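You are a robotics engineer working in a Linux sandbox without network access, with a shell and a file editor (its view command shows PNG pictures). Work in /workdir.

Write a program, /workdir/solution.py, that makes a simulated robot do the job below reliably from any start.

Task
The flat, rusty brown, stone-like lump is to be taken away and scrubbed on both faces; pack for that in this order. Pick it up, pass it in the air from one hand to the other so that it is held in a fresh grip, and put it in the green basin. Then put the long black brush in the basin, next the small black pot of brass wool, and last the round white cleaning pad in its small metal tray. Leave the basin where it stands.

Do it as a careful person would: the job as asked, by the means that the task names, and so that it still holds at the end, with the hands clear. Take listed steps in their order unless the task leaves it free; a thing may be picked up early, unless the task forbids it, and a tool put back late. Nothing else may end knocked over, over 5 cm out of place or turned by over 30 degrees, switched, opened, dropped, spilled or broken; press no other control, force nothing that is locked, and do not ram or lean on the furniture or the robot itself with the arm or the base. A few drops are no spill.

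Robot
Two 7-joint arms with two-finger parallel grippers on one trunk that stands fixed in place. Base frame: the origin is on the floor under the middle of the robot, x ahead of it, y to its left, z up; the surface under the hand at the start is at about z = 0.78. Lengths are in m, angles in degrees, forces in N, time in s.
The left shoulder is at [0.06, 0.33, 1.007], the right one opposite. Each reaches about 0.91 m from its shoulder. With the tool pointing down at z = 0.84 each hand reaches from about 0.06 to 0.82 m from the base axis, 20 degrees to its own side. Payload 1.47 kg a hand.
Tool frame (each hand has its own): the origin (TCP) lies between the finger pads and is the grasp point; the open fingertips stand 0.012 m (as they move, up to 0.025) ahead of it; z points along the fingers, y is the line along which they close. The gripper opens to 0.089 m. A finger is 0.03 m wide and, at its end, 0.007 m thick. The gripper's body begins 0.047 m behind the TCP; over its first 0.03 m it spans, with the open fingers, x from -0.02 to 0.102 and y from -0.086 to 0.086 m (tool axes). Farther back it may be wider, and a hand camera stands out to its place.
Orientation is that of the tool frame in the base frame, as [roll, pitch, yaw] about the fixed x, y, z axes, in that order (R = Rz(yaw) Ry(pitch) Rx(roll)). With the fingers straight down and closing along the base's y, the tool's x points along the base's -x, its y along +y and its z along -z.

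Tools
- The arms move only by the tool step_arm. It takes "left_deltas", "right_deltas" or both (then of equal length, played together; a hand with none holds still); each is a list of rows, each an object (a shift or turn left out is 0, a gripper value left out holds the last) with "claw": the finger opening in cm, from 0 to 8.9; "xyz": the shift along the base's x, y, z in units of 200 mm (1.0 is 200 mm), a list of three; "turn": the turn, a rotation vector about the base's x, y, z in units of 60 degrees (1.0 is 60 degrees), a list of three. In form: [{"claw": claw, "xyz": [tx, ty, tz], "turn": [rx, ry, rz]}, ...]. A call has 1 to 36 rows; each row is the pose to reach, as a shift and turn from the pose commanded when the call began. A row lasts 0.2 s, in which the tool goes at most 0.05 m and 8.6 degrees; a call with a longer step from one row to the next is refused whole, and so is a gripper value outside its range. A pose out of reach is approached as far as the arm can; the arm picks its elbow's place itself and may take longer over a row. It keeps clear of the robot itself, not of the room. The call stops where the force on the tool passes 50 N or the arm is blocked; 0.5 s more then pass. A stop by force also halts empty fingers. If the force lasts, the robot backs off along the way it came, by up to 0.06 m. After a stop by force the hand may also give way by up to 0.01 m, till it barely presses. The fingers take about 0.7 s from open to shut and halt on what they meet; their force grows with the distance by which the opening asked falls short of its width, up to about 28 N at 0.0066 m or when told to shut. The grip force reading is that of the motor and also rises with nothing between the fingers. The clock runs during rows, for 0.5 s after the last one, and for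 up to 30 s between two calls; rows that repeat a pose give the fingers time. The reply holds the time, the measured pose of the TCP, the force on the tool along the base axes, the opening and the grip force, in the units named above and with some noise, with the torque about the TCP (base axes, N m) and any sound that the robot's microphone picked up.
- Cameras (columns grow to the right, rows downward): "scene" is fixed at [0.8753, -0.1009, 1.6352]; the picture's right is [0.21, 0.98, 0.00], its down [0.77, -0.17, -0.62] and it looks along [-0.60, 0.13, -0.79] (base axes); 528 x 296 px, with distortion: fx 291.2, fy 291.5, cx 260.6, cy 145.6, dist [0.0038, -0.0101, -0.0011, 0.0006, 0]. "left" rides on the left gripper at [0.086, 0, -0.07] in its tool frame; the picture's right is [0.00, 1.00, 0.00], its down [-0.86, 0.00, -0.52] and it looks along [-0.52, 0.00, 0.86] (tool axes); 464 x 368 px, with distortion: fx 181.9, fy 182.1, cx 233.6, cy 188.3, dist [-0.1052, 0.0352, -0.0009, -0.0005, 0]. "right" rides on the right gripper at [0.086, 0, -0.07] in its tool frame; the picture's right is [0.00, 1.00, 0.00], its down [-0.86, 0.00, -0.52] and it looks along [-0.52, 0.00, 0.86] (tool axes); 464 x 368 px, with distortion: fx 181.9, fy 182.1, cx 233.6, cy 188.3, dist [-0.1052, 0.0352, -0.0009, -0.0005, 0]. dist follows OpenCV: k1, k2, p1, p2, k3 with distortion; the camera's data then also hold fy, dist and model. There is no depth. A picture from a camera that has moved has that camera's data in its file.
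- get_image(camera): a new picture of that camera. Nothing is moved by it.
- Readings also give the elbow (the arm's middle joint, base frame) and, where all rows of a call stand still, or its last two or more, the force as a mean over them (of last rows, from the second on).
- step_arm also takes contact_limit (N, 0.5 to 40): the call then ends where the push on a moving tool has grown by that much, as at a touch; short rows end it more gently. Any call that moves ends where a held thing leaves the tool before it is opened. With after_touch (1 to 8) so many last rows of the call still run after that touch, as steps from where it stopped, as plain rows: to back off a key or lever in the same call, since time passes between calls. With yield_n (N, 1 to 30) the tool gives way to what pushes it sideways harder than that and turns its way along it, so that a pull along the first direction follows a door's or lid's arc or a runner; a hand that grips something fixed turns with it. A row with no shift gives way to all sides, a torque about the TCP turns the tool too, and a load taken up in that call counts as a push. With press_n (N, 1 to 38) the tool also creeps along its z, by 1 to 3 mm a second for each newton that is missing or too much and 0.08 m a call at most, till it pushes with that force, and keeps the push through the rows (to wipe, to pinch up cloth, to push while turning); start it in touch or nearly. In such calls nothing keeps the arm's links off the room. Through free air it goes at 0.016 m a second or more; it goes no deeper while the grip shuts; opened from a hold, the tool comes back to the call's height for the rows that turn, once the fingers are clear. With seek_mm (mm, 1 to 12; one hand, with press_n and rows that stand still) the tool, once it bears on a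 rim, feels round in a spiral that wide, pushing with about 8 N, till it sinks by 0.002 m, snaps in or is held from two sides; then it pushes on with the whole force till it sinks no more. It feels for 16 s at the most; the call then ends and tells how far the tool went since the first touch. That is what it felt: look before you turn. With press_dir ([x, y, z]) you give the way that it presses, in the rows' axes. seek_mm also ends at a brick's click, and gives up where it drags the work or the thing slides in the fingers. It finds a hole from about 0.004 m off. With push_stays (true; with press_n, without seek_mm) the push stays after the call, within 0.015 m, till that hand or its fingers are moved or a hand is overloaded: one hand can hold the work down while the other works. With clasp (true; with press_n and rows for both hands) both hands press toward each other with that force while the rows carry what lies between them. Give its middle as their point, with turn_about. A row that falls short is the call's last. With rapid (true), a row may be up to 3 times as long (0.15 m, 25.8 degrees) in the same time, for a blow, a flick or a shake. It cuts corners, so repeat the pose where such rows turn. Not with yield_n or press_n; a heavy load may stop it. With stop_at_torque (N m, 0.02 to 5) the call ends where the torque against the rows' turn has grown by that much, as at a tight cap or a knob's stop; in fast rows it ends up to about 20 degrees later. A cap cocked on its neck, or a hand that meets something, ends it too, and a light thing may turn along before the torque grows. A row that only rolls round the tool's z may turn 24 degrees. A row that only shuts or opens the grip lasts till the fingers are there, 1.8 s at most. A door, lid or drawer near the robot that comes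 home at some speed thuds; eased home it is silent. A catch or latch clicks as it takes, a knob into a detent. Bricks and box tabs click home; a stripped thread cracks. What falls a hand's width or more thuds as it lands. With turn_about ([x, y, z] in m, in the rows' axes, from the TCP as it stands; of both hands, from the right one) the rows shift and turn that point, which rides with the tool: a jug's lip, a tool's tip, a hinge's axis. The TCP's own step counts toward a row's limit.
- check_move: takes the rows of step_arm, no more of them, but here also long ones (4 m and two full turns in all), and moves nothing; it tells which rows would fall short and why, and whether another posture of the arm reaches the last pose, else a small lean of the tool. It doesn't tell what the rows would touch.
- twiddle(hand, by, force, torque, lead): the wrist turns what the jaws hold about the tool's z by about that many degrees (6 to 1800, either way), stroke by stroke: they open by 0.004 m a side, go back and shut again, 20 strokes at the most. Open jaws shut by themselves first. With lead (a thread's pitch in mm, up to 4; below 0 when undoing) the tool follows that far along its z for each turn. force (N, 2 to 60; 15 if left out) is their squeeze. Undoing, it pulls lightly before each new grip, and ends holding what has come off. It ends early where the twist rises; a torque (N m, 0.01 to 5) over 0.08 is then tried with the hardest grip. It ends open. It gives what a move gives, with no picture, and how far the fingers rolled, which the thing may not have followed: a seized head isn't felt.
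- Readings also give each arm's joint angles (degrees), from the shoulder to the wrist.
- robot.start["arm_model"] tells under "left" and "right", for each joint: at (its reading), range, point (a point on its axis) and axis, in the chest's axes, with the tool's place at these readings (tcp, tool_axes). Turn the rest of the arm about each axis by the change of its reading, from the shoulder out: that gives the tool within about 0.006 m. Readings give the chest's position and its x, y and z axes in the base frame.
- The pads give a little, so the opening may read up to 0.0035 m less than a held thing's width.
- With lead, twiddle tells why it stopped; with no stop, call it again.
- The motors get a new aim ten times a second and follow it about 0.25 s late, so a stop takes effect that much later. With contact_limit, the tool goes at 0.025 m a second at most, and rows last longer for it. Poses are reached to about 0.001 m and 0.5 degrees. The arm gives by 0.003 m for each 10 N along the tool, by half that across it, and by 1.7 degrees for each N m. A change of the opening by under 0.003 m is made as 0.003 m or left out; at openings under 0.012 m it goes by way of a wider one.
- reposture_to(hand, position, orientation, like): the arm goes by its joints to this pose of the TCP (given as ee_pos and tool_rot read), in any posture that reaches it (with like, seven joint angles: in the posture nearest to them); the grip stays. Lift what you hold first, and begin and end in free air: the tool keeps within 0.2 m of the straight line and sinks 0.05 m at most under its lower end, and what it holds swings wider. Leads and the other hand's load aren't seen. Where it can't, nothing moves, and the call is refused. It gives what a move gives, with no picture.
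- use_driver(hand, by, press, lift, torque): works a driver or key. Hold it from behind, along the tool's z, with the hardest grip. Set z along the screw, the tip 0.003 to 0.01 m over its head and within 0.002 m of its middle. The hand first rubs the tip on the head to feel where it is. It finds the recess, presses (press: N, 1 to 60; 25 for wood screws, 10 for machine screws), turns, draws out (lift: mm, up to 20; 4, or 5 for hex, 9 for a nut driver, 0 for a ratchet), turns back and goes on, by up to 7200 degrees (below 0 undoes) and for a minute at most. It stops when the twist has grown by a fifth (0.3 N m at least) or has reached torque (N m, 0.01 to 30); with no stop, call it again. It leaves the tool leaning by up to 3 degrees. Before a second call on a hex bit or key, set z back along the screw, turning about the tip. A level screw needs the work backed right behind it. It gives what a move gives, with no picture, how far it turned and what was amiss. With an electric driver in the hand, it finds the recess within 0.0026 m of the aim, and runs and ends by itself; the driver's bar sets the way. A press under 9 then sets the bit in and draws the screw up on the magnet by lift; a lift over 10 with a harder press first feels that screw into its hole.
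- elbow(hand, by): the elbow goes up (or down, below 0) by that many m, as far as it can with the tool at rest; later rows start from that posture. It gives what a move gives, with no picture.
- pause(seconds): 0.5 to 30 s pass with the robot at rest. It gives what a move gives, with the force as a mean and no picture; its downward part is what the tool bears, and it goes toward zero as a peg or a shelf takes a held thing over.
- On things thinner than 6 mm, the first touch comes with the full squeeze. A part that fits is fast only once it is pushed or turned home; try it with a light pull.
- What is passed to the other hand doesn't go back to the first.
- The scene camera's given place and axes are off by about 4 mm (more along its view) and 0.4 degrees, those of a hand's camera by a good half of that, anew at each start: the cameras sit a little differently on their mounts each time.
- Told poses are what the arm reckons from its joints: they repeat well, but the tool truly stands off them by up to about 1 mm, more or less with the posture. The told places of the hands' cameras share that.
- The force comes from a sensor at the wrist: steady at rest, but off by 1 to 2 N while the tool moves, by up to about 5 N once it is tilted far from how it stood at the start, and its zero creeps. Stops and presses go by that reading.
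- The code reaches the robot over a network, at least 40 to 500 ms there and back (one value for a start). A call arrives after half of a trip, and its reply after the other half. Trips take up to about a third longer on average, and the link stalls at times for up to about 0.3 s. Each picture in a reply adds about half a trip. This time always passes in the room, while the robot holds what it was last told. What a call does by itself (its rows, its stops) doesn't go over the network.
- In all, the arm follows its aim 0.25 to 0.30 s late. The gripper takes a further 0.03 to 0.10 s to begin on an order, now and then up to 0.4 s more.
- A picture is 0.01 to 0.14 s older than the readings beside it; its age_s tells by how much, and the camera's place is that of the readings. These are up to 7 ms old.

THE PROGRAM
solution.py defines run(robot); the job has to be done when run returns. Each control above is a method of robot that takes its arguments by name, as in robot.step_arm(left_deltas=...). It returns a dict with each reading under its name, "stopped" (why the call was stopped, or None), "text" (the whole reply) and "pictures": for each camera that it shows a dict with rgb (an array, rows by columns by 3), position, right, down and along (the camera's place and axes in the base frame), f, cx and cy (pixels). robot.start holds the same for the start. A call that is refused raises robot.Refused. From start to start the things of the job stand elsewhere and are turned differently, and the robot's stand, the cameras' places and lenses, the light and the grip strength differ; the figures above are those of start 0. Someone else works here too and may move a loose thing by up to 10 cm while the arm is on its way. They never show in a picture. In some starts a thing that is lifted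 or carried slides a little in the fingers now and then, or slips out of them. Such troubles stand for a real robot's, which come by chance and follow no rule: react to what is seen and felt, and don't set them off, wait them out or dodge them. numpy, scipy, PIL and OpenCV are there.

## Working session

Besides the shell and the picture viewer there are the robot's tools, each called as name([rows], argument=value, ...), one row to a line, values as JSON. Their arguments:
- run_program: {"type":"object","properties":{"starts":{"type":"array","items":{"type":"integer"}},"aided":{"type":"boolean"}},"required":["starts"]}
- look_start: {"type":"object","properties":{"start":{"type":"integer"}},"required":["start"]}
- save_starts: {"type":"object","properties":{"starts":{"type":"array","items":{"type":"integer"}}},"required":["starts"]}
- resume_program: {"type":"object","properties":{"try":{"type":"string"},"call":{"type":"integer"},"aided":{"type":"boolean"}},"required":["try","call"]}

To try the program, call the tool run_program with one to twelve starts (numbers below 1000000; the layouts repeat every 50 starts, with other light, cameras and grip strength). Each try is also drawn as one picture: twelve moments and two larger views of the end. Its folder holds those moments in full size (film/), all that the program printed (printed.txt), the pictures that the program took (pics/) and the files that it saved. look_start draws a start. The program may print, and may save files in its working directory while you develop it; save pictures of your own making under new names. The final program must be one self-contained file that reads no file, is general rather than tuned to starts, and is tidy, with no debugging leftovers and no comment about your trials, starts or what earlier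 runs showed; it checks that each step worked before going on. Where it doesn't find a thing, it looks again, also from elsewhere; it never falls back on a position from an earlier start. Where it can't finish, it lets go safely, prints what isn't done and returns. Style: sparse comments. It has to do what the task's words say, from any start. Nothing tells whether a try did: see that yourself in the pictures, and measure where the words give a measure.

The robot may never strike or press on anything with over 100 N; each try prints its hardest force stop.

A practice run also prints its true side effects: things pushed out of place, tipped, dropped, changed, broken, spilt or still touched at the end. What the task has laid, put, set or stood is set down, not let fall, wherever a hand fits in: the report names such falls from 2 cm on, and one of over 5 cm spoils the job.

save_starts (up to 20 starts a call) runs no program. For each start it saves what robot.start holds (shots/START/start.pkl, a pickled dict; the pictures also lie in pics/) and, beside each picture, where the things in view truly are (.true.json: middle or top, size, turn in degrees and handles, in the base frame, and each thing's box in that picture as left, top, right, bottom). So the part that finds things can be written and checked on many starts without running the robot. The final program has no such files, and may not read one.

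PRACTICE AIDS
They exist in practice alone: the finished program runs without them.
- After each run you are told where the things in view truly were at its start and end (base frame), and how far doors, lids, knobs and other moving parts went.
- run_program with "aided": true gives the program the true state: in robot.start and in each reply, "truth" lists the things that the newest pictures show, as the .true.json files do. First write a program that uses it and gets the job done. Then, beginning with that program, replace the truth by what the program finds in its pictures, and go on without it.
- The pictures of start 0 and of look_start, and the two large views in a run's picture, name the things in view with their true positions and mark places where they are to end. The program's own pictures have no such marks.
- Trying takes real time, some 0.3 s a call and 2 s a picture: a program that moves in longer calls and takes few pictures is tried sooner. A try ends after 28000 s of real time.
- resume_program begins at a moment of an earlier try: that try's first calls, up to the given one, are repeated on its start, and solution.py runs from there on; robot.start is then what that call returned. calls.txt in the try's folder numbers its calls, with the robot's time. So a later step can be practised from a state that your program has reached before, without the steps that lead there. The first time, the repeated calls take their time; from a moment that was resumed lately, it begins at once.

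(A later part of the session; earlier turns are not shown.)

```bash
cd /workdir/dev; cat p2_vision.py
```

```text
# ---------------------------------------------------------------- the things

@dataclass
class Find:
    score: float
    xy: np.ndarray
    angle: float = 0.0
    flipped: bool = False


@dataclass
class Hold:
    """A way to grip from above. The nudge, made just before closing, turns a straight side flush with a finger."""
    xy: np.ndarray
    yaw: float
    cost: float = 0.0
    nudge: np.ndarray = None

    def distance(self, other):
        """How far a finger would have to move from one to the other, roughly."""
        return np.hypot(np.linalg.norm(self.xy - other.xy), wrap(self.yaw - other.yaw) / 1000)


def greenness(red):
    return ramp(red, -0.2, -0.5)


def rustiness(view):
    """How well each pixel fits the lump's colour; the basin throws green light on what lies in it."""
    _, red, blue = view.smooth_tones()
    rust = ramp(red, 0.05, 0.13) * ramp(red, 0.6, 0.45) * ramp(blue, -0.3, -0.2)
    return np.where(view.in_basin, ramp(red, -0.35, -0.15), rust).astype(np.float32)


def find_basin(view, near, half):
    """The middle of the green rim; the score is the share of the rim that is seen."""
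    radius, band = RIM_RADIUS, 0.012
    grid = Grid(near, half + radius + band, 0.002)
    _, red, _, seen = view.colours(at_height(grid.xy, RIM_TOP - 0.004))
    green = (greenness(red) - 0.5) * seen
    score = grid.mean(green, radius, radius - band) - grid.mean(green, radius + band, radius)
    score[np.abs(grid.xy - near).max(axis=-1) > half] = 0
    index = np.unravel_index(score.argmax(), score.shape)
    return Find(float(score[index]), grid.xy[index])


def clutter(view, grid, ignored=()):
    """The cells where something other than bare bench or basin shows, and the cells that are in sight."""
    bright, red, blue = view.smooth_tones()
    off_colour = np.hypot(red, 0.7 * blue)
    plain = (off_colour < 0.04) & (view.clear > 0) & ~view.in_basin
    level = np.median(bright[plain]) if plain.any() else np.median(bright)
    thin = cv2.morphologyEx(bright, cv2.MORPH_BLACKHAT, np.ones((11, 11), np.uint8)) > 0.3
    bare = (off_colour < 0.07) & (blue - red < 0.06) & (bright > level - 0.6) & ~thin
    bare |= view.in_basin & (greenness(red) > 0.5)
    clear = view.clear.copy()
    for part in ignored:
        clear[view.cover(part)] = 0
    points = at_height(grid.xy, TABLE + 0.01)
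    taken = view.sample(1 - bare.astype(np.float32), points) > 0.5
    return ndimage.binary_opening(taken, np.ones((2, 2))), view.sample(clear, points) > 0.99


class Ground:
    """The room that is left between the things on the bench or in the basin."""

    def __init__(self, grid, taken):
        self.grid = grid
        self.room = np.ones(taken.shape)
        if taken.any():
            self.room = (ndimage.distance_transform_edt(~taken) - ndimage.distance_transform_edt(taken)) * grid.cell

    def clearance(self, points):
        low = points[..., 2] < TABLE + 0.036
        return np.where(low, self.grid.read(self.room, points[..., :2]), 1).min(axis=-1)


class Thing:
    """Sizes are in m; spot is the place meant for it in the basin, tips the height of the fingertips in a grip."""

    touch, sure, headroom = 4.0, 0.6, 0.0
    spot_angle = None
    plain_from_afar = True

    def bears(self, lean):
        """Whether a hand that leans so far can carry it."""
        return True

    def search(self, view, near, half, least):
        """The finds on the bench that score this much at least, the best first."""
        finds = [find for find in self.find(view, near, half) if find.score > least and find.xy[0] > BENCH_EDGE]
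        return sorted(finds, key=lambda find: -find.score)

    def footprint(self, find, grown=0.0):
        return find.xy + circle(self.radius + grown)

    def body(self, find, level, grown=0.0):
        return prism(self.footprint(find, grown), level, level + self.height)

    def holds(self, find):
        return [Hold(find.xy, yaw) for yaw in range(-180, 180, 10)]

    def tip_height(self, find):
        return self.tips


class Lump(Thing):
    name = "rusty lump"
    height, width, opening, touch = 0.024, 0.081, OPEN, 12.0
    widths = 0.076, 0.0865
    headroom = 0.03
    spot = 0.05 * heading(PASSING)
    OUTLINE = np.array([(-40.4, -19.4), (-44.5, 7), (-20.2, 34.6), (25.1, 29.7),
                        (44.5, -3.7), (33, -25.5), (20.6, -38.7)]) / 1000
    WIDEST = 0.0065
    CORNERS = np.vstack([at_height(OUTLINE * 0.87, 0.012), at_height(OUTLINE, WIDEST),
                         at_height(OUTLINE * 0.65, -0.012)])
    # Where jaws hold it in balance: the bearing of a straight side, the shift along that side, and a cost.
    SIDES = (139.3, 0.003, 0.0), (28.5, -0.007, 1.2)

    def bears(self, lean):
        return -16 <= lean <= 9

    def frame(self, find, level):
        flip = np.diag([1, -1, -1] if find.flipped else [1, 1, 1])
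        return at_height(find.xy, level + self.height / 2), about(UP, find.angle) @ flip

    def corners(self, centre, axes):
        return self.CORNERS @ axes.T + centre

    def footprint(self, find, grown=0.0):
        outline = self.OUTLINE * (1 + grown / 0.037) * [1, -1 if find.flipped else 1]
        edges = np.linspace(outline, np.roll(outline, -1, axis=0), 4, endpoint=False).reshape(-1, 2)
        return find.xy + edges @ spin(find.angle).T

    def holds(self, find):
        centre, axes = self.frame(find, TABLE)
        options = []
        for side, shift, cost in self.SIDES:
            span = self.OUTLINE @ heading(side)
            middle = heading(side) * (span.max() + span.min()) / 2 + heading(side - 90) * shift
            normal = (axes @ np.r_[heading(side), 0])[:2]
            options += [Hold((centre + axes @ np.r_[middle, 0])[:2], bearing(normal) + turn, cost, -0.004 * normal)
                        for turn in (-90, 90)]
        return options

    def tip_height(self, find):
        return 0.0005 if find.flipped else 0.004

    def find(self, view, near, half):
        grid = Grid(near, half + 0.06, 0.003)
        rust = view.sample(rustiness(view) * view.clear, at_height(grid.xy, TABLE + 0.018))
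        score = grid.mean(rust, 0.036) - grid.mean(rust, 0.065, 0.052)
        peaks = grid.peaks(score, 0.06, 0.3, most=3)
        return [self.fit_lying(view, grid.xy[index]) for _, index in peaks]

    def fit_lying(self, view, xy):
        match = Silhouettes([view.toward(xy)])

        def corners(x, flipped):
            return self.corners(*self.frame(Find(0, xy + x[:2] / 1000, x[2], flipped), view.level(xy)))

        def refine(x, flipped):
            fit = optimize.minimize(lambda y: -match.rust_within(corners(y, flipped)), x, method="Nelder-Mead",
                                    options={"initial_simplex": x + np.vstack([np.zeros(3), np.diag([2, 2, 5])]),
                                             "xatol": 0.1, "fatol": 1})
            return fit.fun, fit.x, flipped

        trials = [(np.array([0.0, 0.0, angle]), flipped) for angle in range(0, 360, 30) for flipped in (False, True)]
        _, x, flipped = min((refine(*trial) for trial in trials), key=lambda fit: fit[0])
        return Find(match.agreement(corners(x, flipped)), xy + x[:2] / 1000, x[2], flipped)

    def fit_held(self, views, centre, axes, tool):
        """Corrects its place in a hand with these axes, where it can slide and swing between the pads."""
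        match = Silhouettes(views)
        spread = np.array([10, 1.5, 6, 2, 25, 2.0])
        area = match.area_of(self.corners(centre, axes))

        def frame(x):
            return centre + tool @ x[:3] / 1000, Rotation.from_rotvec(tool @ x[3:], degrees=True).as_matrix() @ axes

        def misfit(x):
            return 0.002 * np.sum((x / spread) ** 2) - match.rust_within(self.corners(*frame(x))) / area

        fits = [optimize.minimize(misfit, [0, 0, 0, 0, swing, 0], method="Powell", options={"xtol": 0.01})
                for swing in (0, -30, 30)]
        best = frame(min(fits, key=lambda fit: fit.fun).x)
        return *best, match.agreement(self.corners(*best))


class Silhouettes:
    """Compares the outline of a convex body with the rust-coloured pixels of some views."""

    def __init__(self, views):
        self.views = views
        self.rust = [rustiness(view) for view in views]
        self.sums = [np.cumsum((2 * rust - 1) * view.clear, axis=1) for rust, view in zip(self.rust, views)]

    def rust_within(self, points):
        """Rusty pixels less other ones inside the outline, summed along its edge by Green's theorem."""
        total = 0.0
        for view, sums in zip(self.views, self.sums):
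            hull = cv2.convexHull(view.project(points).astype(np.float32))[:, 0]
            sides = np.roll(hull, -1, axis=0) - hull
            edge = hull[:, None] + sides[:, None] * np.linspace(0.025, 0.975, 20, dtype=np.float32)[:, None]
            values = cv2.remap(sums, edge[..., 0] - 0.5, edge[..., 1], cv2.INTER_LINEAR, None, cv2.BORDER_REPLICATE)
            total += float(values.mean(axis=1) @ sides[:, 1])
        return total

    def area_of(self, points):
        return max(1.0, sum(float(view.clear[view.cover(points)].sum()) for view in self.views))

    def agreement(self, points):
        around = points + 0.3 * (points - points.mean(axis=0))
        shared = union = 0.0
        for view, rust in zip(self.views, self.rust):
            inside, near = view.cover(points), view.cover(around)
            shared += (rust * view.clear)[inside].sum()
            union += view.clear[inside].sum() + (rust * view.clear)[near & ~inside].sum()
        return float(shared / max(union, 1.0))


class Brush(Thing):
    name = "black brush"
    height, width, opening, tips = 0.018, 0.012, 0.028, 0.0012
    widths = 0.005, 0.016
    sure, plain_from_afar = 0.52, False
    spot, spot_angle = np.array([-0.055, 0.0]), 89.0
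    HANDLE, HEAD, TOP = 0.114, 0.036, 0.006

    def footprint(self, find, grown=0.0):
        along = np.linspace(-0.075 - grown, 0.075 + grown, 16)
        return find.xy + box(along, [-0.006 - grown, 0.006 + grown], [0])[:, :2] @ spin(find.angle).T

    def holds(self, find):
        return [Hold(find.xy + offset * heading(find.angle), find.angle + side, 14 * abs(offset))
                for offset in np.arange(-0.048, 0.013, 0.012) for side in (0, 180)]

    def find(self, view, near, half):
        """Searches for the straight black handle, then for the end that bears the bristles."""
        grid = Grid(near, half + 0.08, 0.002)
        bright, _, _, seen = view.colours(at_height(grid.xy, TABLE + self.TOP))
        around = cv2.morphologyEx(bright, cv2.MORPH_CLOSE, (grid.radii(0.014) < 0.0145).astype(np.uint8))
        dark = (ramp(around - bright, 0.1, 0.4) * seen).astype(np.float32)
        angles, cells, scores = np.arange(0, 180, 5), Grid([0, 0], 0.08, grid.cell).xy, []
        for angle in angles:
            along, across = np.abs(np.moveaxis(cells @ spin(angle), -1, 0))
            bar = (along < self.HANDLE / 2) & (across < 0.005)
            border = (along < self.HANDLE / 2) & (abs(across - 0.012) < 0.003)
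            ends = (abs(along - self.HANDLE / 2 - 0.012) < 0.007) & (across < 0.008)
            kernel = bar / bar.sum() - 0.5 * border / border.sum() - 0.5 * ends / ends.sum()
            scores.append(cv2.filter2D(dark, -1, kernel.astype(np.float32)))
        best = np.argmax(scores, axis=0)
        peaks = grid.peaks(np.max(scores, axis=0), 0.05, 0.25, most=10)
        return [self.fit(view, grid.xy[index], angles[best[index]]) for _, index in peaks]

    def strip(self, view, origin, angle, along, across, height=TOP):
        """Colours at these distances along (rows) and across (columns) a line."""
        points = origin + box(along, across, [0])[:, :2].reshape(len(along), -1, 2) @ spin(angle).T
        return view.visible_colours(at_height(points, view.level(origin) + height))

    def fit(self, view, middle, angle):
        def misfit(x):
            bright = self.strip(view, middle + x[0] * across, angle + x[1], np.linspace(-0.045, 0.045, 24),
                                [-0.008, -0.004, 0.004, 0.008])[0]
            return -np.tanh(2 * (bright[:, [0, 3]] - bright[:, [1, 2]]).filled(0.1)).mean()

        across = heading(angle + 90) / 1000
        shift, turn = optimize.minimize(misfit, [0, 0], method="Nelder-Mead",
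                                        options={"initial_simplex": [[0, 0], [2, 0], [0, 2]], "xatol": 0.1}).x
        finds = [self.rate(view, middle + shift * across, angle + turn + end) for end in (0, 180)]
        return max(finds, key=lambda find: find.score)

    def rate(self, view, middle, angle):
        """How well the picture fits a brush that lies along this line, with its head toward this angle."""
        along, across = np.arange(-0.09, -0.025, 0.001), np.linspace(-0.013, 0.013, 27)
        core = self.strip(view, middle, angle, along, [-0.003, 0, 0.003])[0].mean(axis=1)
        drop = ((core[:-8] + core[2:-6] - core[6:-2] - core[8:]) / 2).filled(0)
        tail = middle + along[drop.argmax() + 4] * heading(angle)
        find = Find(0.0, tail + 0.075 * heading(angle), angle)
        bright, red, blue = self.strip(view, tail, angle, np.linspace(0.006, 0.102, 17), across)
        head, cream, _ = self.strip(view, tail, angle, np.linspace(0.121, 0.147, 14), across, 0.013)
        if min(bright[:, 6:21].count(), head[:, 6:21].count()) < 70:
            return find
        black = bright[:, 10:17].min(axis=1)
        flank = np.ma.array([bright[:, :4].max(axis=1), bright[:, -4:].max(axis=1)]).mean(axis=0)
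        dark = ramp((flank[:, None] - bright) / np.maximum(flank - black, 0.2)[:, None], 0.35, 0.65)
        width, centre = dark.sum(axis=1) / 1000, (dark * across).sum(axis=1) / np.maximum(dark.sum(axis=1), 1)
        bend = np.ma.median(np.abs(centre - np.ma.median(centre)))
        tufts = np.abs(head[:, 7:20] - (head[:, 3:16] + head[:, 11:24]) / 2).mean(axis=1)
        warmth, pallor = cream[:, 9:18].mean(axis=1), head[:, 9:18].mean(axis=1) - np.ma.median(black)
        warmer = warmth - np.ma.median(cream[:, [0, 1, 2, -3, -2, -1]], axis=1)
        bristly = (ramp(warmer, 0.0, 0.012) * ramp(warmth, 0.09, 0.06) * ramp(pallor, 0.1, 0.3)).mean()
        bristly = ramp(bristly, 0.2, 0.8) * ramp(np.ma.median(tufts), 0.015, 0.045)
        marks = [ramp(width, 0.008, 0.0108).mean() ** 2, ramp(width, 0.021, 0.017).mean(), ramp(bend, 0.0016, 0.0007),
                 ramp(np.ma.median(flank - black), 0.15, 0.4), ramp((blue - red)[:, 11:16].mean(), 0.02, 0.1),
                 ramp(drop.max(), 0.05, 0.25), 0.45 + 0.55 * bristly]
        find.score = float(np.prod([np.ma.filled(mark, 0.5) for mark in marks]))
        find.dbg = [float(np.ma.filled(m, -1)) for m in (*marks, np.ma.median(tufts))]
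        return find


class Disc(Thing):
    """A round thing, found by the colour of its face."""

    def find(self, view, near, half):
        grid = Grid(near, half + 0.045, max(0.001, half / 200))
        bright, red, blue, seen = view.colours(at_height(grid.xy, view.level(near) + self.face))
        score = self.likeness(grid, bright, red, blue, seen)
        places = [grid.xy[index] for _, index in grid.peaks(score, 0.04, 0.2, most=6)]
        return [Find(float(self.rate(view, xy)), xy) for xy in places]

    def rings(self, view, xy, radii, height):
        points = xy + np.multiply.outer(radii, circle(1, 32))
        return view.visible_colours(at_height(points, view.level(xy) + height))


class Pot(Disc):
    name = "pot of brass wool"
    radius, height, width, opening, tips = 0.034, 0.03, 0.0675, 0.086, 0.013
    widths = 0.062, 0.072
    spot = np.array([0.0, 0.047])
    face = 0.024

    def brass(self, red, blue):
        return ramp(blue, -0.12, -0.28) * ramp(red, 0.28, 0.21) * ramp(red, -0.1, 0.0)

    def likeness(self, grid, bright, red, blue, seen):
        brass = self.brass(red, blue) * seen
        return grid.mean(brass, 0.027) - grid.mean(brass, 0.038, 0.027)

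    def rate(self, view, xy):
        wool, red, blue = self.rings(view, xy, np.linspace(0.004, 0.022, 10), self.face)
        rim = self.rings(view, xy, np.linspace(0.029, 0.034, 6), self.height)[0].min(axis=0)
        if min(wool.count() / wool.size, rim.count() / rim.size) < 0.5:
            return 0.0
        outside = self.rings(view, xy, [0.033], self.height)
        darker = ramp(wool.mean() - rim, 0.0, 0.2) * (1 - self.brass(*outside[1:])[0])
        return self.brass(red, blue).mean() * darker.mean() ** 2


class Pad(Disc):
    name = "cleaning pad"
    radius, height, width, opening, tips = 0.028, 0.013, 0.0555, 0.07, 0.002
    widths = 0.05, 0.06
    spot = np.array([0.066, 0.014])
    face = 0.013

    def whiteness(self, red, blue):
        """White is a little bluer than the bench, also in the basin's green light."""
        return ramp(blue - red, 0.03, 0.06) * ramp(blue - red, 0.22, 0.16) * ramp(red, -0.25, -0.15)

    def likeness(self, grid, bright, red, blue, seen):
        around = cv2.morphologyEx(bright, cv2.MORPH_OPEN, np.ones((round(0.06 / grid.cell),) * 2, np.uint8))
        white = self.whiteness(red, blue) * ramp(bright - around, 0.1, 0.25) * seen
        plain = grid.mean(bright ** 2, 0.022) - grid.mean(bright, 0.022) ** 2
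        return grid.mean(white, 0.026) - grid.mean(white, 0.034, 0.026) - np.sqrt(np.abs(plain))

    def rate(self, view, xy):
        face, red, blue = self.rings(view, xy, np.linspace(0.002, 0.019, 10), self.face)
        edge = self.rings(view, xy, np.arange(0.02, 0.039, 0.001), self.face)[0]
        step = (edge[:-6] - edge[6:]).max(axis=0)
        if min(face.count() / face.size, step.count() / step.size) < 0.5:
            return 0.0
        edged = ramp(step, 0.04, 0.12).mean()
        return self.whiteness(red, blue).mean() * ramp(face.std(), 0.17, 0.06) * edged ** 2
```

run_program(starts=[44,4,9,0], aided=true)

```text
start 44: the program ran to its end; ended at 285 s after 113 calls; force stops 0; side effects: none; picture: runs/018_start44/film.png
truly, at the start (base frame, m): rusty scrap iron lump middle [0.425, -0.091, 0.792], turned 86.0 degrees; basin top [0.39, 0.13, 0.784], turned 90.0 degrees; flux brush middle [0.67, -0.015, 0.789], turned 94.0 degrees; brass wool tip cleaner middle [0.655, 0.139, 0.795], turned 23.0 degrees; alcohol pad middle [0.914, 0.135, 0.787], turned -3.0 degrees; basin middle [0.39, 0.13, 0.833], turned 90.0 degrees; lid middle [0.57, -0.07, 0.798], turned 90.0 degrees; insulating tape middle [0.55, -0.165, 0.789], turned 90.0 degrees; rosin tin middle [0.57, -0.07, 0.79], turned 90.0 degrees; solder reel middle [0.616, 0.027, 0.794], turned 70.0 degrees; tube neck board middle [0.585, -0.281, 0.789], turned 90.0 degrees; soldering station middle [0.594, 0.38, 0.83], turned 90.0 degrees; soldering iron middle [0.623, 0.23, 0.825], turned -180.0 degrees
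truly, at the end (base frame, m): rusty scrap iron lump middle [0.389, 0.076, 0.796], turned 35.0 degrees; basin top [0.39, 0.13, 0.784], turned 90.0 degrees; flux brush middle [0.338, 0.141, 0.793], turned 79.0 degrees; brass wool tip cleaner middle [0.396, 0.179, 0.799], turned 51.0 degrees; alcohol pad middle [0.457, 0.147, 0.791], turned -28.0 degrees; cross screwdriver middle [0.28, -0.45, 0.795], turned 90.0 degrees; soldering station plug middle [0.57, 0.653, 0.88], turned 0.0 degrees; soldering station middle [0.594, 0.38, 0.83], turned 90.0 degrees; soldering station cord middle [0.564, 0.56, 0.794]; anode cap middle [0.595, -0.445, 0.787], turned 90.0 degrees; basin middle [0.39, 0.13, 0.833], turned 90.0 degrees; tube neck board middle [0.585, -0.281, 0.789], turned 90.0 degrees
truly, parts that move: temperature dial turns from 0 (shut) to 270 (open) degrees: 0 at the start, 0 to 0 on the way, 0 at the end; soldering station switch turns from -12 (shut) to 12 (open) degrees: -12 at the start, -12 to -12 on the way, -12 at the end; lighter lever slides from 0 (shut) to 3 (open) mm: -0 at the start, -0 to -0 on the way, -0 at the end
All four things are in the basin.
cpu 17 s pics 25 calls 113

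start 4: the program ran to its end; ended at 346 s after 134 calls; force stops 0; side effects: none; picture: runs/018_start4/film.png
truly, at the start (base frame, m): rusty scrap iron lump middle [0.367, -0.123, 0.792], turned -6.0 degrees; basin top [0.34, 0.13, 0.784], turned 90.0 degrees; flux brush middle [0.836, 0.128, 0.789], turned 64.0 degrees; brass wool tip cleaner middle [0.54, 0.13, 0.795], turned 90.0 degrees; alcohol pad middle [0.66, 0.107, 0.787], turned -145.0 degrees; lid middle [0.52, -0.07, 0.798], turned 90.0 degrees; insulating tape middle [0.5, -0.165, 0.789], turned 90.0 degrees; basin middle [0.34, 0.13, 0.833], turned 90.0 degrees; solder reel middle [0.566, 0.028, 0.794], turned 70.0 degrees; tube neck board middle [0.535, -0.281, 0.789], turned 90.0 degrees
truly, at the end (base frame, m): rusty scrap iron lump middle [0.343, 0.081, 0.796], turned -141.0 degrees; basin top [0.34, 0.13, 0.784], turned 90.0 degrees; flux brush middle [0.284, 0.127, 0.793], turned 89.0 degrees; brass wool tip cleaner middle [0.338, 0.179, 0.799], turned 65.0 degrees; alcohol pad middle [0.41, 0.141, 0.791], turned 59.0 degrees; cross screwdriver middle [0.23, -0.45, 0.795], turned 90.0 degrees; soldering station plug middle [0.52, 0.653, 0.88], turned 0.0 degrees; soldering station middle [0.544, 0.38, 0.83], turned 90.0 degrees; soldering station cord middle [0.514, 0.56, 0.794]; anode cap middle [0.545, -0.445, 0.787], turned 90.0 degrees; temperature dial middle [0.618, 0.398, 0.813], turned to 0.0 degrees (shut 0.0, open 270.0); tube neck board middle [0.535, -0.281, 0.789], turned 90.0 degrees; soldering station switch middle [0.611, 0.344, 0.814], turned to -12.0 degrees (shut -12.0, open 12.0); basin middle [0.34, 0.13, 0.833], turned 90.0 degrees
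truly, parts that move: temperature dial turns from 0 (shut) to 270 (open) degrees: 0 at the start, 0 to 0 on the way, 0 at the end; soldering station switch turns from -12 (shut) to 12 (open) degrees: -12 at the start, -12 to -12 on the way, -12 at the end; lighter lever slides from 0 (shut) to 3 (open) mm: -0 at the start, -0 to -0 on the way, -0 at the end
All four things are in the basin.
cpu 20 s pics 28 calls 134

start 9: the program ran to its end; ended at 317 s after 118 calls; force stops 0; side effects: none; picture: runs/018_start9/film.png
truly, at the start (base frame, m): rusty scrap iron lump middle [0.245, -0.182, 0.792], turned -9.0 degrees; basin top [0.34, 0.08, 0.784], turned 90.0 degrees; flux brush middle [0.629, -0.038, 0.789], turned 91.0 degrees; brass wool tip cleaner middle [0.643, 0.089, 0.795], turned 179.0 degrees; alcohol pad middle [0.831, 0.081, 0.787], turned 19.0 degrees; basin middle [0.34, 0.08, 0.833], turned 90.0 degrees; soldering station middle [0.544, 0.33, 0.83], turned 90.0 degrees; soldering iron middle [0.573, 0.18, 0.825], turned -180.0 degrees; lid middle [0.52, -0.12, 0.798], turned 90.0 degrees; insulating tape middle [0.5, -0.215, 0.789], turned 90.0 degrees; rosin tin middle [0.52, -0.12, 0.79], turned 90.0 degrees; soldering iron stand middle [0.58, 0.18, 0.807], turned 90.0 degrees; soldering station switch middle [0.611, 0.294, 0.814], turned to -12.0 degrees (shut -12.0, open 12.0)
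truly, at the end (base frame, m): rusty scrap iron lump middle [0.344, 0.033, 0.796], turned -142.0 degrees; basin top [0.34, 0.08, 0.784], turned 90.0 degrees; flux brush middle [0.288, 0.082, 0.793], turned 88.0 degrees; brass wool tip cleaner middle [0.339, 0.129, 0.799], turned -163.0 degrees; alcohol pad middle [0.409, 0.092, 0.791], turned 37.0 degrees; soldering station plug middle [0.52, 0.603, 0.88], turned 0.0 degrees; cross screwdriver middle [0.23, -0.5, 0.795], turned 90.0 degrees; soldering station cord middle [0.514, 0.51, 0.794]; soldering station middle [0.544, 0.33, 0.83], turned 90.0 degrees; anode cap middle [0.545, -0.495, 0.787], turned 90.0 degrees; tube neck board middle [0.535, -0.331, 0.789], turned 90.0 degrees; temperature dial middle [0.618, 0.348, 0.813], turned to 0.0 degrees (shut 0.0, open 270.0); bench power supply plug middle [0.68, 0.603, 0.88], turned 0.0 degrees; insulating tape middle [0.5, -0.215, 0.789], turned 90.0 degrees; soldering station switch middle [0.611, 0.294, 0.814], turned to -12.0 degrees (shut -12.0, open 12.0)
truly, parts that move: soldering station switch turns from -12 (shut) to 12 (open) degrees: -12 at the start, -12 to -12 on the way, -12 at the end; temperature dial turns from 0 (shut) to 270 (open) degrees: 0 at the start, 0 to 0 on the way, 0 at the end; lighter lever slides from 0 (shut) to 3 (open) mm: -0 at the start, -0 to -0 on the way, -0 at the end
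All four things are in the basin.
cpu 18 s pics 26 calls 118

start 0: the program ran to its end; ended at 608 s after 210 calls; force stops 0; side effects: flux brush was dropped, not set down; flux brush was let fall 10 cm into its place; picture: runs/018_start0/film.png
truly, at the start (base frame, m): rusty scrap iron lump middle [0.31, -0.211, 0.792], turned -61.0 degrees; basin top [0.34, 0.13, 0.784], turned 90.0 degrees; flux brush middle [0.62, -0.015, 0.789], turned 94.0 degrees; brass wool tip cleaner middle [0.54, 0.13, 0.795], turned 90.0 degrees; alcohol pad middle [0.616, 0.123, 0.787], turned 86.0 degrees; basin middle [0.34, 0.13, 0.833], turned 90.0 degrees; soldering iron middle [0.573, 0.23, 0.825], turned -180.0 degrees; soldering station middle [0.544, 0.38, 0.83], turned 90.0 degrees; insulating tape middle [0.5, -0.165, 0.789], turned 90.0 degrees; lid middle [0.52, -0.07, 0.798], turned 90.0 degrees; soldering iron stand middle [0.58, 0.23, 0.807], turned 90.0 degrees; rosin tin middle [0.52, -0.07, 0.79], turned 90.0 degrees; soldering station switch middle [0.611, 0.344, 0.814], turned to -12.0 degrees (shut -12.0, open 12.0); tube neck board middle [0.535, -0.281, 0.789], turned 90.0 degrees; solder reel middle [0.566, 0.028, 0.794], turned 70.0 degrees; temperature dial middle [0.618, 0.398, 0.813], turned to 0.0 degrees (shut 0.0, open 270.0)
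truly, at the end (base frame, m): rusty scrap iron lump middle [0.345, 0.084, 0.796], turned -143.0 degrees; basin top [0.34, 0.13, 0.784], turned 90.0 degrees; flux brush middle [0.593, 0.031, 0.815], turned 143.0 degrees; brass wool tip cleaner middle [0.54, 0.13, 0.795], turned 90.0 degrees; alcohol pad middle [0.616, 0.123, 0.787], turned 86.0 degrees; cross screwdriver middle [0.23, -0.45, 0.795], turned 90.0 degrees; soldering station plug middle [0.52, 0.653, 0.88], turned 0.0 degrees; soldering station middle [0.544, 0.38, 0.83], turned 90.0 degrees; soldering station cord middle [0.514, 0.56, 0.794]; anode cap middle [0.545, -0.445, 0.787], turned 90.0 degrees; degaussing lead middle [0.599, -0.556, 0.8]; temperature dial middle [0.618, 0.398, 0.813], turned to 0.0 degrees (shut 0.0, open 270.0); tube screw middle [0.571, -0.682, 0.837], turned 99.0 degrees; tube neck board middle [0.535, -0.281, 0.789], turned 90.0 degrees; soldering station switch middle [0.611, 0.344, 0.814], turned to -12.0 degrees (shut -12.0, open 12.0); basin middle [0.34, 0.13, 0.833], turned 90.0 degrees
truly, parts that move: soldering station switch turns from -12 (shut) to 12 (open) degrees: -12 at the start, -12 to -12 on the way, -12 at the end; temperature dial turns from 0 (shut) to 270 (open) degrees: 0 at the start, 0 to 0 on the way, 0 at the end; lighter lever slides from 0 (shut) to 3 (open) mm: -0 at the start, -0 to -0 on the way, -0 at the end; bench power supply switch turns from -12 (shut) to 12 (open) degrees: -12 at the start, -12 to -12 on the way, -12 at the end
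the black brush slipped from the left hand; fetching it again
Stopped: the black brush could not be set down in the basin. Not in the basin: black brush, pot of brass wool, cleaning pad.
cpu 51 s pics 55 calls 210
```

```bash
cd /workdir; L=runs/018_start0/log.txt; n=$(grep -n "^PACK black" $L | cut -d: -f1); tail -n +$n $L | sed -E 's/ q \[[^]]*\]//' | cut -c1-230 | head -120
```

```text
PACK black brush
PICK black brush
  [44 124s] l [0.611, 0.082, 1.023] [20.0, -9.0, -24.0]  err [0.2, 0.0, 0.2] 0.3 w 0.0796 F [0.1, 0.1, 0.2]  
  pic 9 left survey call 46
  find black brush pic 9 score 1.00 [0.622, -0.012] ang 94 flip False ERR [1.9, 2.9] yaw 0.1 tilt 0
  grip ('left', [0.622, -0.012, 0.806], [0.0, -0.0, -86.0], 'cost 0.08')
  [47 132s] l [0.622, -0.012, 0.935] [0.0, -0.0, -86.0]  err [0.5, -0.3, -0.5] 0.5 w 0.0884 F [0.2, 0.2, 0.0]  
  pic 10 left look_closely call 48
  find black brush pic 10 score 0.93 [0.62, -0.015] ang 94 flip False ERR [0.4, -0.2] yaw -0.2 tilt 0
  grip ('left', [0.62, -0.015, 0.806], [0.0, -0.0, -86.0], 'cost 0.22')
CLOSE_ON black brush
  [50 138s] l [0.62, -0.015, 0.935] [0.0, -0.0, -86.0]  err [0.1, 1.1, 0.5] 0.2 w 0.0284 F [0.2, 0.1, 0.3]  
  [51 143s] l [0.62, -0.015, 0.846] [0.0, -0.0, -86.0] T err [-0.1, -0.9, -0.0] 0.3 w 0.0284 F [0.2, -0.1, 0.5] IN [-1.0, 1.0, 57.0] tilt 0 yaw -180 
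  pic 11 left close_on call 52
  find black brush pic 11 score 0.91 [0.62, -0.016] ang 94 flip False ERR [0.4, -1.2] yaw -0.3 tilt 0
  [53 147s] l [0.62, -0.016, 0.836] [0.0, -0.0, -86.0]  err [-0.1, 0.5, 0.1] 0.3 w 0.0284 F [0.4, 0.2, 0.4] IN [-1.0, 1.0, 47.0] tilt 0 yaw -180 
  [54 150s] l [0.62, -0.016, 0.806] [0.0, -0.0, -86.0] T err [0.0, -0.1, -0.6] 0.4 w 0.0284 F [0.0, 0.3, 0.3] IN [-1.0, 0.0, 16.0] tilt 0 yaw 180 
  squeeze left 0.012 27.6 [0.1, 0.2, 0.4] True
  [57 156s] l [0.62, -0.016, 0.935] [-0.0, 0.0, -86.0]  err [-0.5, -0.4, 0.9] 0.0 w 0.012 F [0.1, 0.3, 0.1] IN [-2.0, -0.0, 20.0] tilt 4 yaw 180 
PUT_IN_BASIN black brush
  place [0.288, 0.134, 0.809] [-0.0, 0.0, -96.0] rel [-0.052, 0.004] room 0.01
the black brush slipped from the left hand; fetching it again
PICK black brush
  [60 165s] l [0.517, 0.047, 1.023] [19.0, -12.0, -32.0]  err [0.1, 0.1, 0.5] 0.2 w 0.0888 F [0.2, 0.0, 0.2]  
  pic 12 left survey call 61
  find black brush pic 12 score 0.78 [0.605, 0.033] ang 147 flip False ERR [12.5, -2.3] yaw 2.1 tilt 20
  grip ('left', [0.625, 0.02, 0.806], [0.0, -0.0, -33.0], 'cost 0.34')
  [62 170s] l [0.625, 0.02, 0.935] [0.0, -0.0, -33.0]  err [0.2, -0.3, 0.0] 0.1 w 0.0888 F [0.3, 0.1, 0.3]  
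  pic 13 left look_closely call 63
  find black brush pic 13 none [0.592, 0.035, 0.812]
  [64 175s] l [0.611, 0.082, 1.023] [20.0, -9.0, -24.0]  err [0.0, 0.7, 0.0] 0.1 w 0.0888 F [0.1, -0.1, 0.4]  
  pic 14 left survey call 65
  find black brush pic 14 none [0.592, 0.035, 0.812]
  [66 181s] l [0.32, 0.47, 1.1] [0.0, 0.0, 28.0]  err [-0.4, -0.4, 0.0] 0.2 w 0.0888 F [0.4, -0.1, 0.1]  
  [67 186s] r [0.37, -0.218, 1.023] [21.0, 7.0, 20.0]  err [-0.4, 0.5, 0.9] 0.3 w 0.0888 F [-0.3, -0.1, -0.4]  
  pic 15 right survey call 68
  find black brush pic 15 none [0.592, 0.035, 0.812]
  [69 192s] r [0.32, -0.47, 1.1] [0.0, 0.0, -28.0]  err [0.6, -1.0, -1.0] 0.2 w 0.0888 F [-0.4, 0.0, -0.2]  
  [70 197s] l [0.748, 0.163, 1.023] [21.0, -5.0, -14.0]  err [0.4, 0.1, 0.7] 0.4 w 0.0888 F [0.2, -0.1, 0.7]  
  pic 16 left survey call 71
  find black brush pic 16 none [0.592, 0.035, 0.812]
  [72 202s] l [0.453, 0.125, 1.023] [19.0, -10.0, -28.0]  err [-0.4, -0.2, -0.6] 0.3 w 0.0888 F [0.1, 0.1, 0.4]  
  pic 17 left survey call 73
  find black brush pic 17 score 0.57 [0.583, 0.259] ang 1 flip False ERR [-8.9, 224.4] yaw -144.0 tilt 20
  grip ('left', [0.583, 0.259, 0.806], [0.0, 0.0, 1.0], 'cost 1.45')
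  [74 208s] l [0.583, 0.259, 0.935] [0.0, 0.0, 1.0]  err [0.2, 0.5, 0.1] 0.2 w 0.0888 F [-0.3, -0.2, 0.3]  
  pic 18 left look_closely call 75
  find black brush pic 18 none [0.592, 0.035, 0.812]
  [76 213s] l [0.32, 0.47, 1.1] [0.0, 0.0, 28.0]  err [-0.7, -0.5, 0.2] 0.3 w 0.0888 F [0.1, -0.1, 0.3]  
  [77 217s] r [0.597, -0.23, 1.023] [22.0, 4.0, 11.0]  err [-0.7, 0.5, -0.2] 0.2 w 0.0888 F [-0.4, -0.1, -0.3]  
  pic 19 right survey call 78
  find black brush pic 19 none [0.592, 0.035, 0.812]
  [79 224s] r [0.32, -0.47, 1.1] [0.0, 0.0, -28.0]  err [0.9, -0.1, 0.8] 0.3 w 0.0888 F [-0.3, -0.1, -0.1]  
  [80 227s] l [0.297, 0.306, 1.023] [22.0, -2.0, -6.0]  err [0.1, 0.4, -0.4] 0.3 w 0.0888 F [0.0, 0.3, 0.5]  
  pic 20 left survey call 81
  find black brush pic 20 none [0.592, 0.035, 0.812]
  pic 21 scene sightings call 82
  find black brush pic 21 none [0.592, 0.035, 0.812]
  [83 236s] l [0.611, 0.082, 1.023] [20.0, -9.0, -24.0]  err [0.6, -0.3, 0.4] 0.4 w 0.0888 F [0.1, 0.1, 0.3]  
  pic 22 left survey call 84
  find black brush pic 22 score 0.30 [0.923, 0.339] ang 270 flip False ERR [331.2, 304.0] yaw 124.9 tilt 20
  grip None
  [85 242s] l [0.32, 0.47, 1.1] [0.0, 0.0, 28.0]  err [-0.5, 0.4, -0.5] 0.3 w 0.0888 F [-0.1, 0.1, 0.2]  
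  [86 246s] r [0.37, -0.218, 1.023] [21.0, 7.0, 20.0]  err [-0.3, -0.3, -0.5] 0.3 w 0.0888 F [-0.4, -0.2, -0.2]  
  pic 23 right survey call 87
  find black brush pic 23 none [0.592, 0.035, 0.812]
  [88 252s] r [0.32, -0.47, 1.1] [0.0, 0.0, -28.0]  err [-0.2, 0.2, 0.0] 0.2 w 0.0888 F [-0.1, -0.1, -0.3]  
  [89 257s] l [0.748, 0.163, 1.023] [21.0, -5.0, -14.0]  err [0.2, 0.3, -0.1] 0.3 w 0.0888 F [0.3, -0.2, 0.4]  
  pic 24 left survey call 90
  find black brush pic 24 score 0.35 [0.646, -0.136] ang 12 flip False ERR [53.5, -170.8] yaw -132.7 tilt 20
  grip ('right', [0.646, -0.136, 0.806], [0.0, 0.0, 12.0], 'cost 0.26')
  [91 264s] l [0.32, 0.47, 1.1] [0.0, 0.0, 28.0]  err [-0.4, -0.2, -0.2] 0.2 w 0.0888 F [0.2, 0.0, 0.0]  
  [92 268s] r [0.646, -0.136, 0.935] [0.0, 0.0, 12.0]  err [-0.4, 0.1, 0.2] 0.3 w 0.0888 F [-0.4, -0.2, -0.4]  
  pic 25 right look_closely call 93
  find black brush pic 25 none [0.592, 0.035, 0.812]
  [94 274s] r [0.32, -0.47, 1.1] [0.0, 0.0, -28.0]  err [0.6, -0.2, 0.0] 0.4 w 0.0888 F [-0.1, -0.1, -0.4]  
  [95 279s] l [0.453, 0.125, 1.023] [19.0, -10.0, -28.0]  err [0.1, -0.1, 0.8] 0.1 w 0.0888 F [0.4, 0.1, 0.5]  
  pic 26 left survey call 96
  find black brush pic 26 score 0.46 [0.583, 0.259] ang 0 flip False ERR [-9.0, 224.3] yaw -144.8 tilt 20
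  find black brush pic 26 score 0.43 [0.614, 0.023] ang 145 flip False ERR [21.7, -11.9] yaw 0.4 tilt 20
  grip ('left', [0.583, 0.259, 0.806], [0.0, 0.0, 0.0], 'cost 1.51')
  [97 285s] l [0.583, 0.259, 0.935] [0.0, 0.0, 0.0]  err [-0.1, 0.6, -0.5] 0.3 w 0.0888 F [0.1, 0.2, 0.4]  
  pic 27 left look_closely call 98
  find black brush pic 27 none [0.592, 0.035, 0.812]
  grip ('left', [0.624, 0.016, 0.806], [0.0, -0.0, -35.0], 'cost 0.20')
  [99 289s] l [0.624, 0.016, 0.935] [0.0, -0.0, -35.0]  err [0.1, -0.4, 0.1] 0.3 w 0.0888 F [0.1, 0.3, 0.3]  
  pic 28 left look_closely call 100
  find black brush pic 28 none [0.592, 0.035, 0.812]
  [101 296s] l [0.32, 0.47, 1.1] [0.0, 0.0, 28.0]  err [0.6, 0.3, -0.2] 0.1 w 0.0888 F [0.2, 0.0, 0.1]  
  [102 300s] r [0.597, -0.23, 1.023] [22.0, 4.0, 11.0]  err [0.0, 0.1, 0.0] 0.4 w 0.0888 F [-0.3, -0.5, -0.3]  
  pic 29 right survey call 103
  find black brush pic 29 score 0.33 [0.586, 0.053] ang 157 flip False ERR [-5.8, 18.4] yaw 11.7 tilt 20
  grip ('left', [0.63, 0.034, 0.806], [0.0, -0.0, -23.0], 'cost 0.68')
  [104 306s] r [0.32, -0.47, 1.1] [0.0, 0.0, -28.0]  err [-0.3, -0.4, 0.0] 0.3 w 0.0888 F [-0.1, -0.2, -0.1]  
  [105 311s] l [0.63, 0.034, 0.935] [0.0, -0.0, -23.0]  err [-0.7, 0.4, -0.3] 0.2 w 0.0888 F [0.1, 0.3, 0.3]  
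  pic 30 left look_closely call 106
  find black brush pic 30 score 0.67 [0.583, 0.041] ang 141 flip False ERR [-8.5, 5.8] yaw -4.0 tilt 20
  grip ('left', [0.621, 0.011, 0.806], [0.0, -0.0, -39.0], 'cost 0.99')
CLOSE_ON black brush
  [108 316s] l [0.621, 0.011, 0.935] [0.0, -0.0, -39.0]  err [0.1, -0.1, 0.3] 0.1 w 0.0276 F [0.1, 0.1, 0.3]  
  [109 322s] l [0.621, 0.011, 0.846] [0.0, -0.0, -39.0] T err [0.6, 0.1, -0.3] 0.1 w 0.0276 F [0.3, 0.0, 0.4] IN [-38.0, -0.0, 34.0] tilt 20 yaw -176 
  pic 31 left close_on call 110
  find black brush pic 31 none [0.592, 0.035, 0.812]
  grip ('left', [0.602, 0.026, 0.806], [0.0, -0.0, -39.0], 'cost 1.35')
  [111 326s] l [0.621, 0.011, 0.935] [-0.0, -0.0, -39.0]  err [-0.7, -0.6, 0.9] 0.1 w 0.0276 F [0.2, 0.1, 0.3]  
  [112 328s] l [0.602, 0.026, 0.935] [0.0, -0.0, -39.0]  err [0.6, 0.3, -0.3] 0.1 w 0.0276 F [0.5, -0.1, 0.3]  
  pic 32 left look_closely call 113
  find black brush pic 32 score 0.92 [0.589, 0.042] ang 146 flip False ERR [-3.4, 7.0] yaw 0.6 tilt 20
  grip ('left', [0.618, 0.022, 0.806], [0.0, -0.0, -34.0], 'cost 1.20')
CLOSE_ON black brush
  [114 331s] l [0.618, 0.022, 0.935] [0.0, -0.0, -34.0]  err [-0.4, 0.1, -0.2] 0.1 w 0.0276 F [0.4, 0.2, 0.4]  
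  [115 336s] l [0.618, 0.022, 0.846] [0.0, -0.0, -34.0] T err [-0.2, -0.0, -0.4] 0.1 w 0.0276 F [0.3, 0.2, 0.2] IN [-29.0, 4.0, 33.0] tilt 20 yaw 179 
  pic 33 left close_on call 116
  find black brush pic 33 none [0.592, 0.035, 0.812]
  grip ('left', [0.608, 0.028, 0.806], [0.0, -0.0, -34.0], 'cost 1.16')
  [117 340s] l [0.618, 0.022, 0.935] [0.0, 0.0, -34.0]  err [1.0, 0.5, 0.6] 0.0 w 0.0276 F [0.3, 0.1, 0.2]  
  [118 342s] l [0.608, 0.028, 0.935] [0.0, -0.0, -34.0]  err [-0.2, -0.7, 0.3] 0.1 w 0.0276 F [0.3, -0.3, 0.0]  
  pic 34 left look_closely call 119
  find black brush pic 34 score 0.68 [0.588, 0.041] ang 145 flip False ERR [-4.1, 6.1] yaw 0.0 tilt 20
  grip ('left', [0.627, 0.014, 0.806], [0.0, -0.0, -35.0], 'cost 1.28')
```

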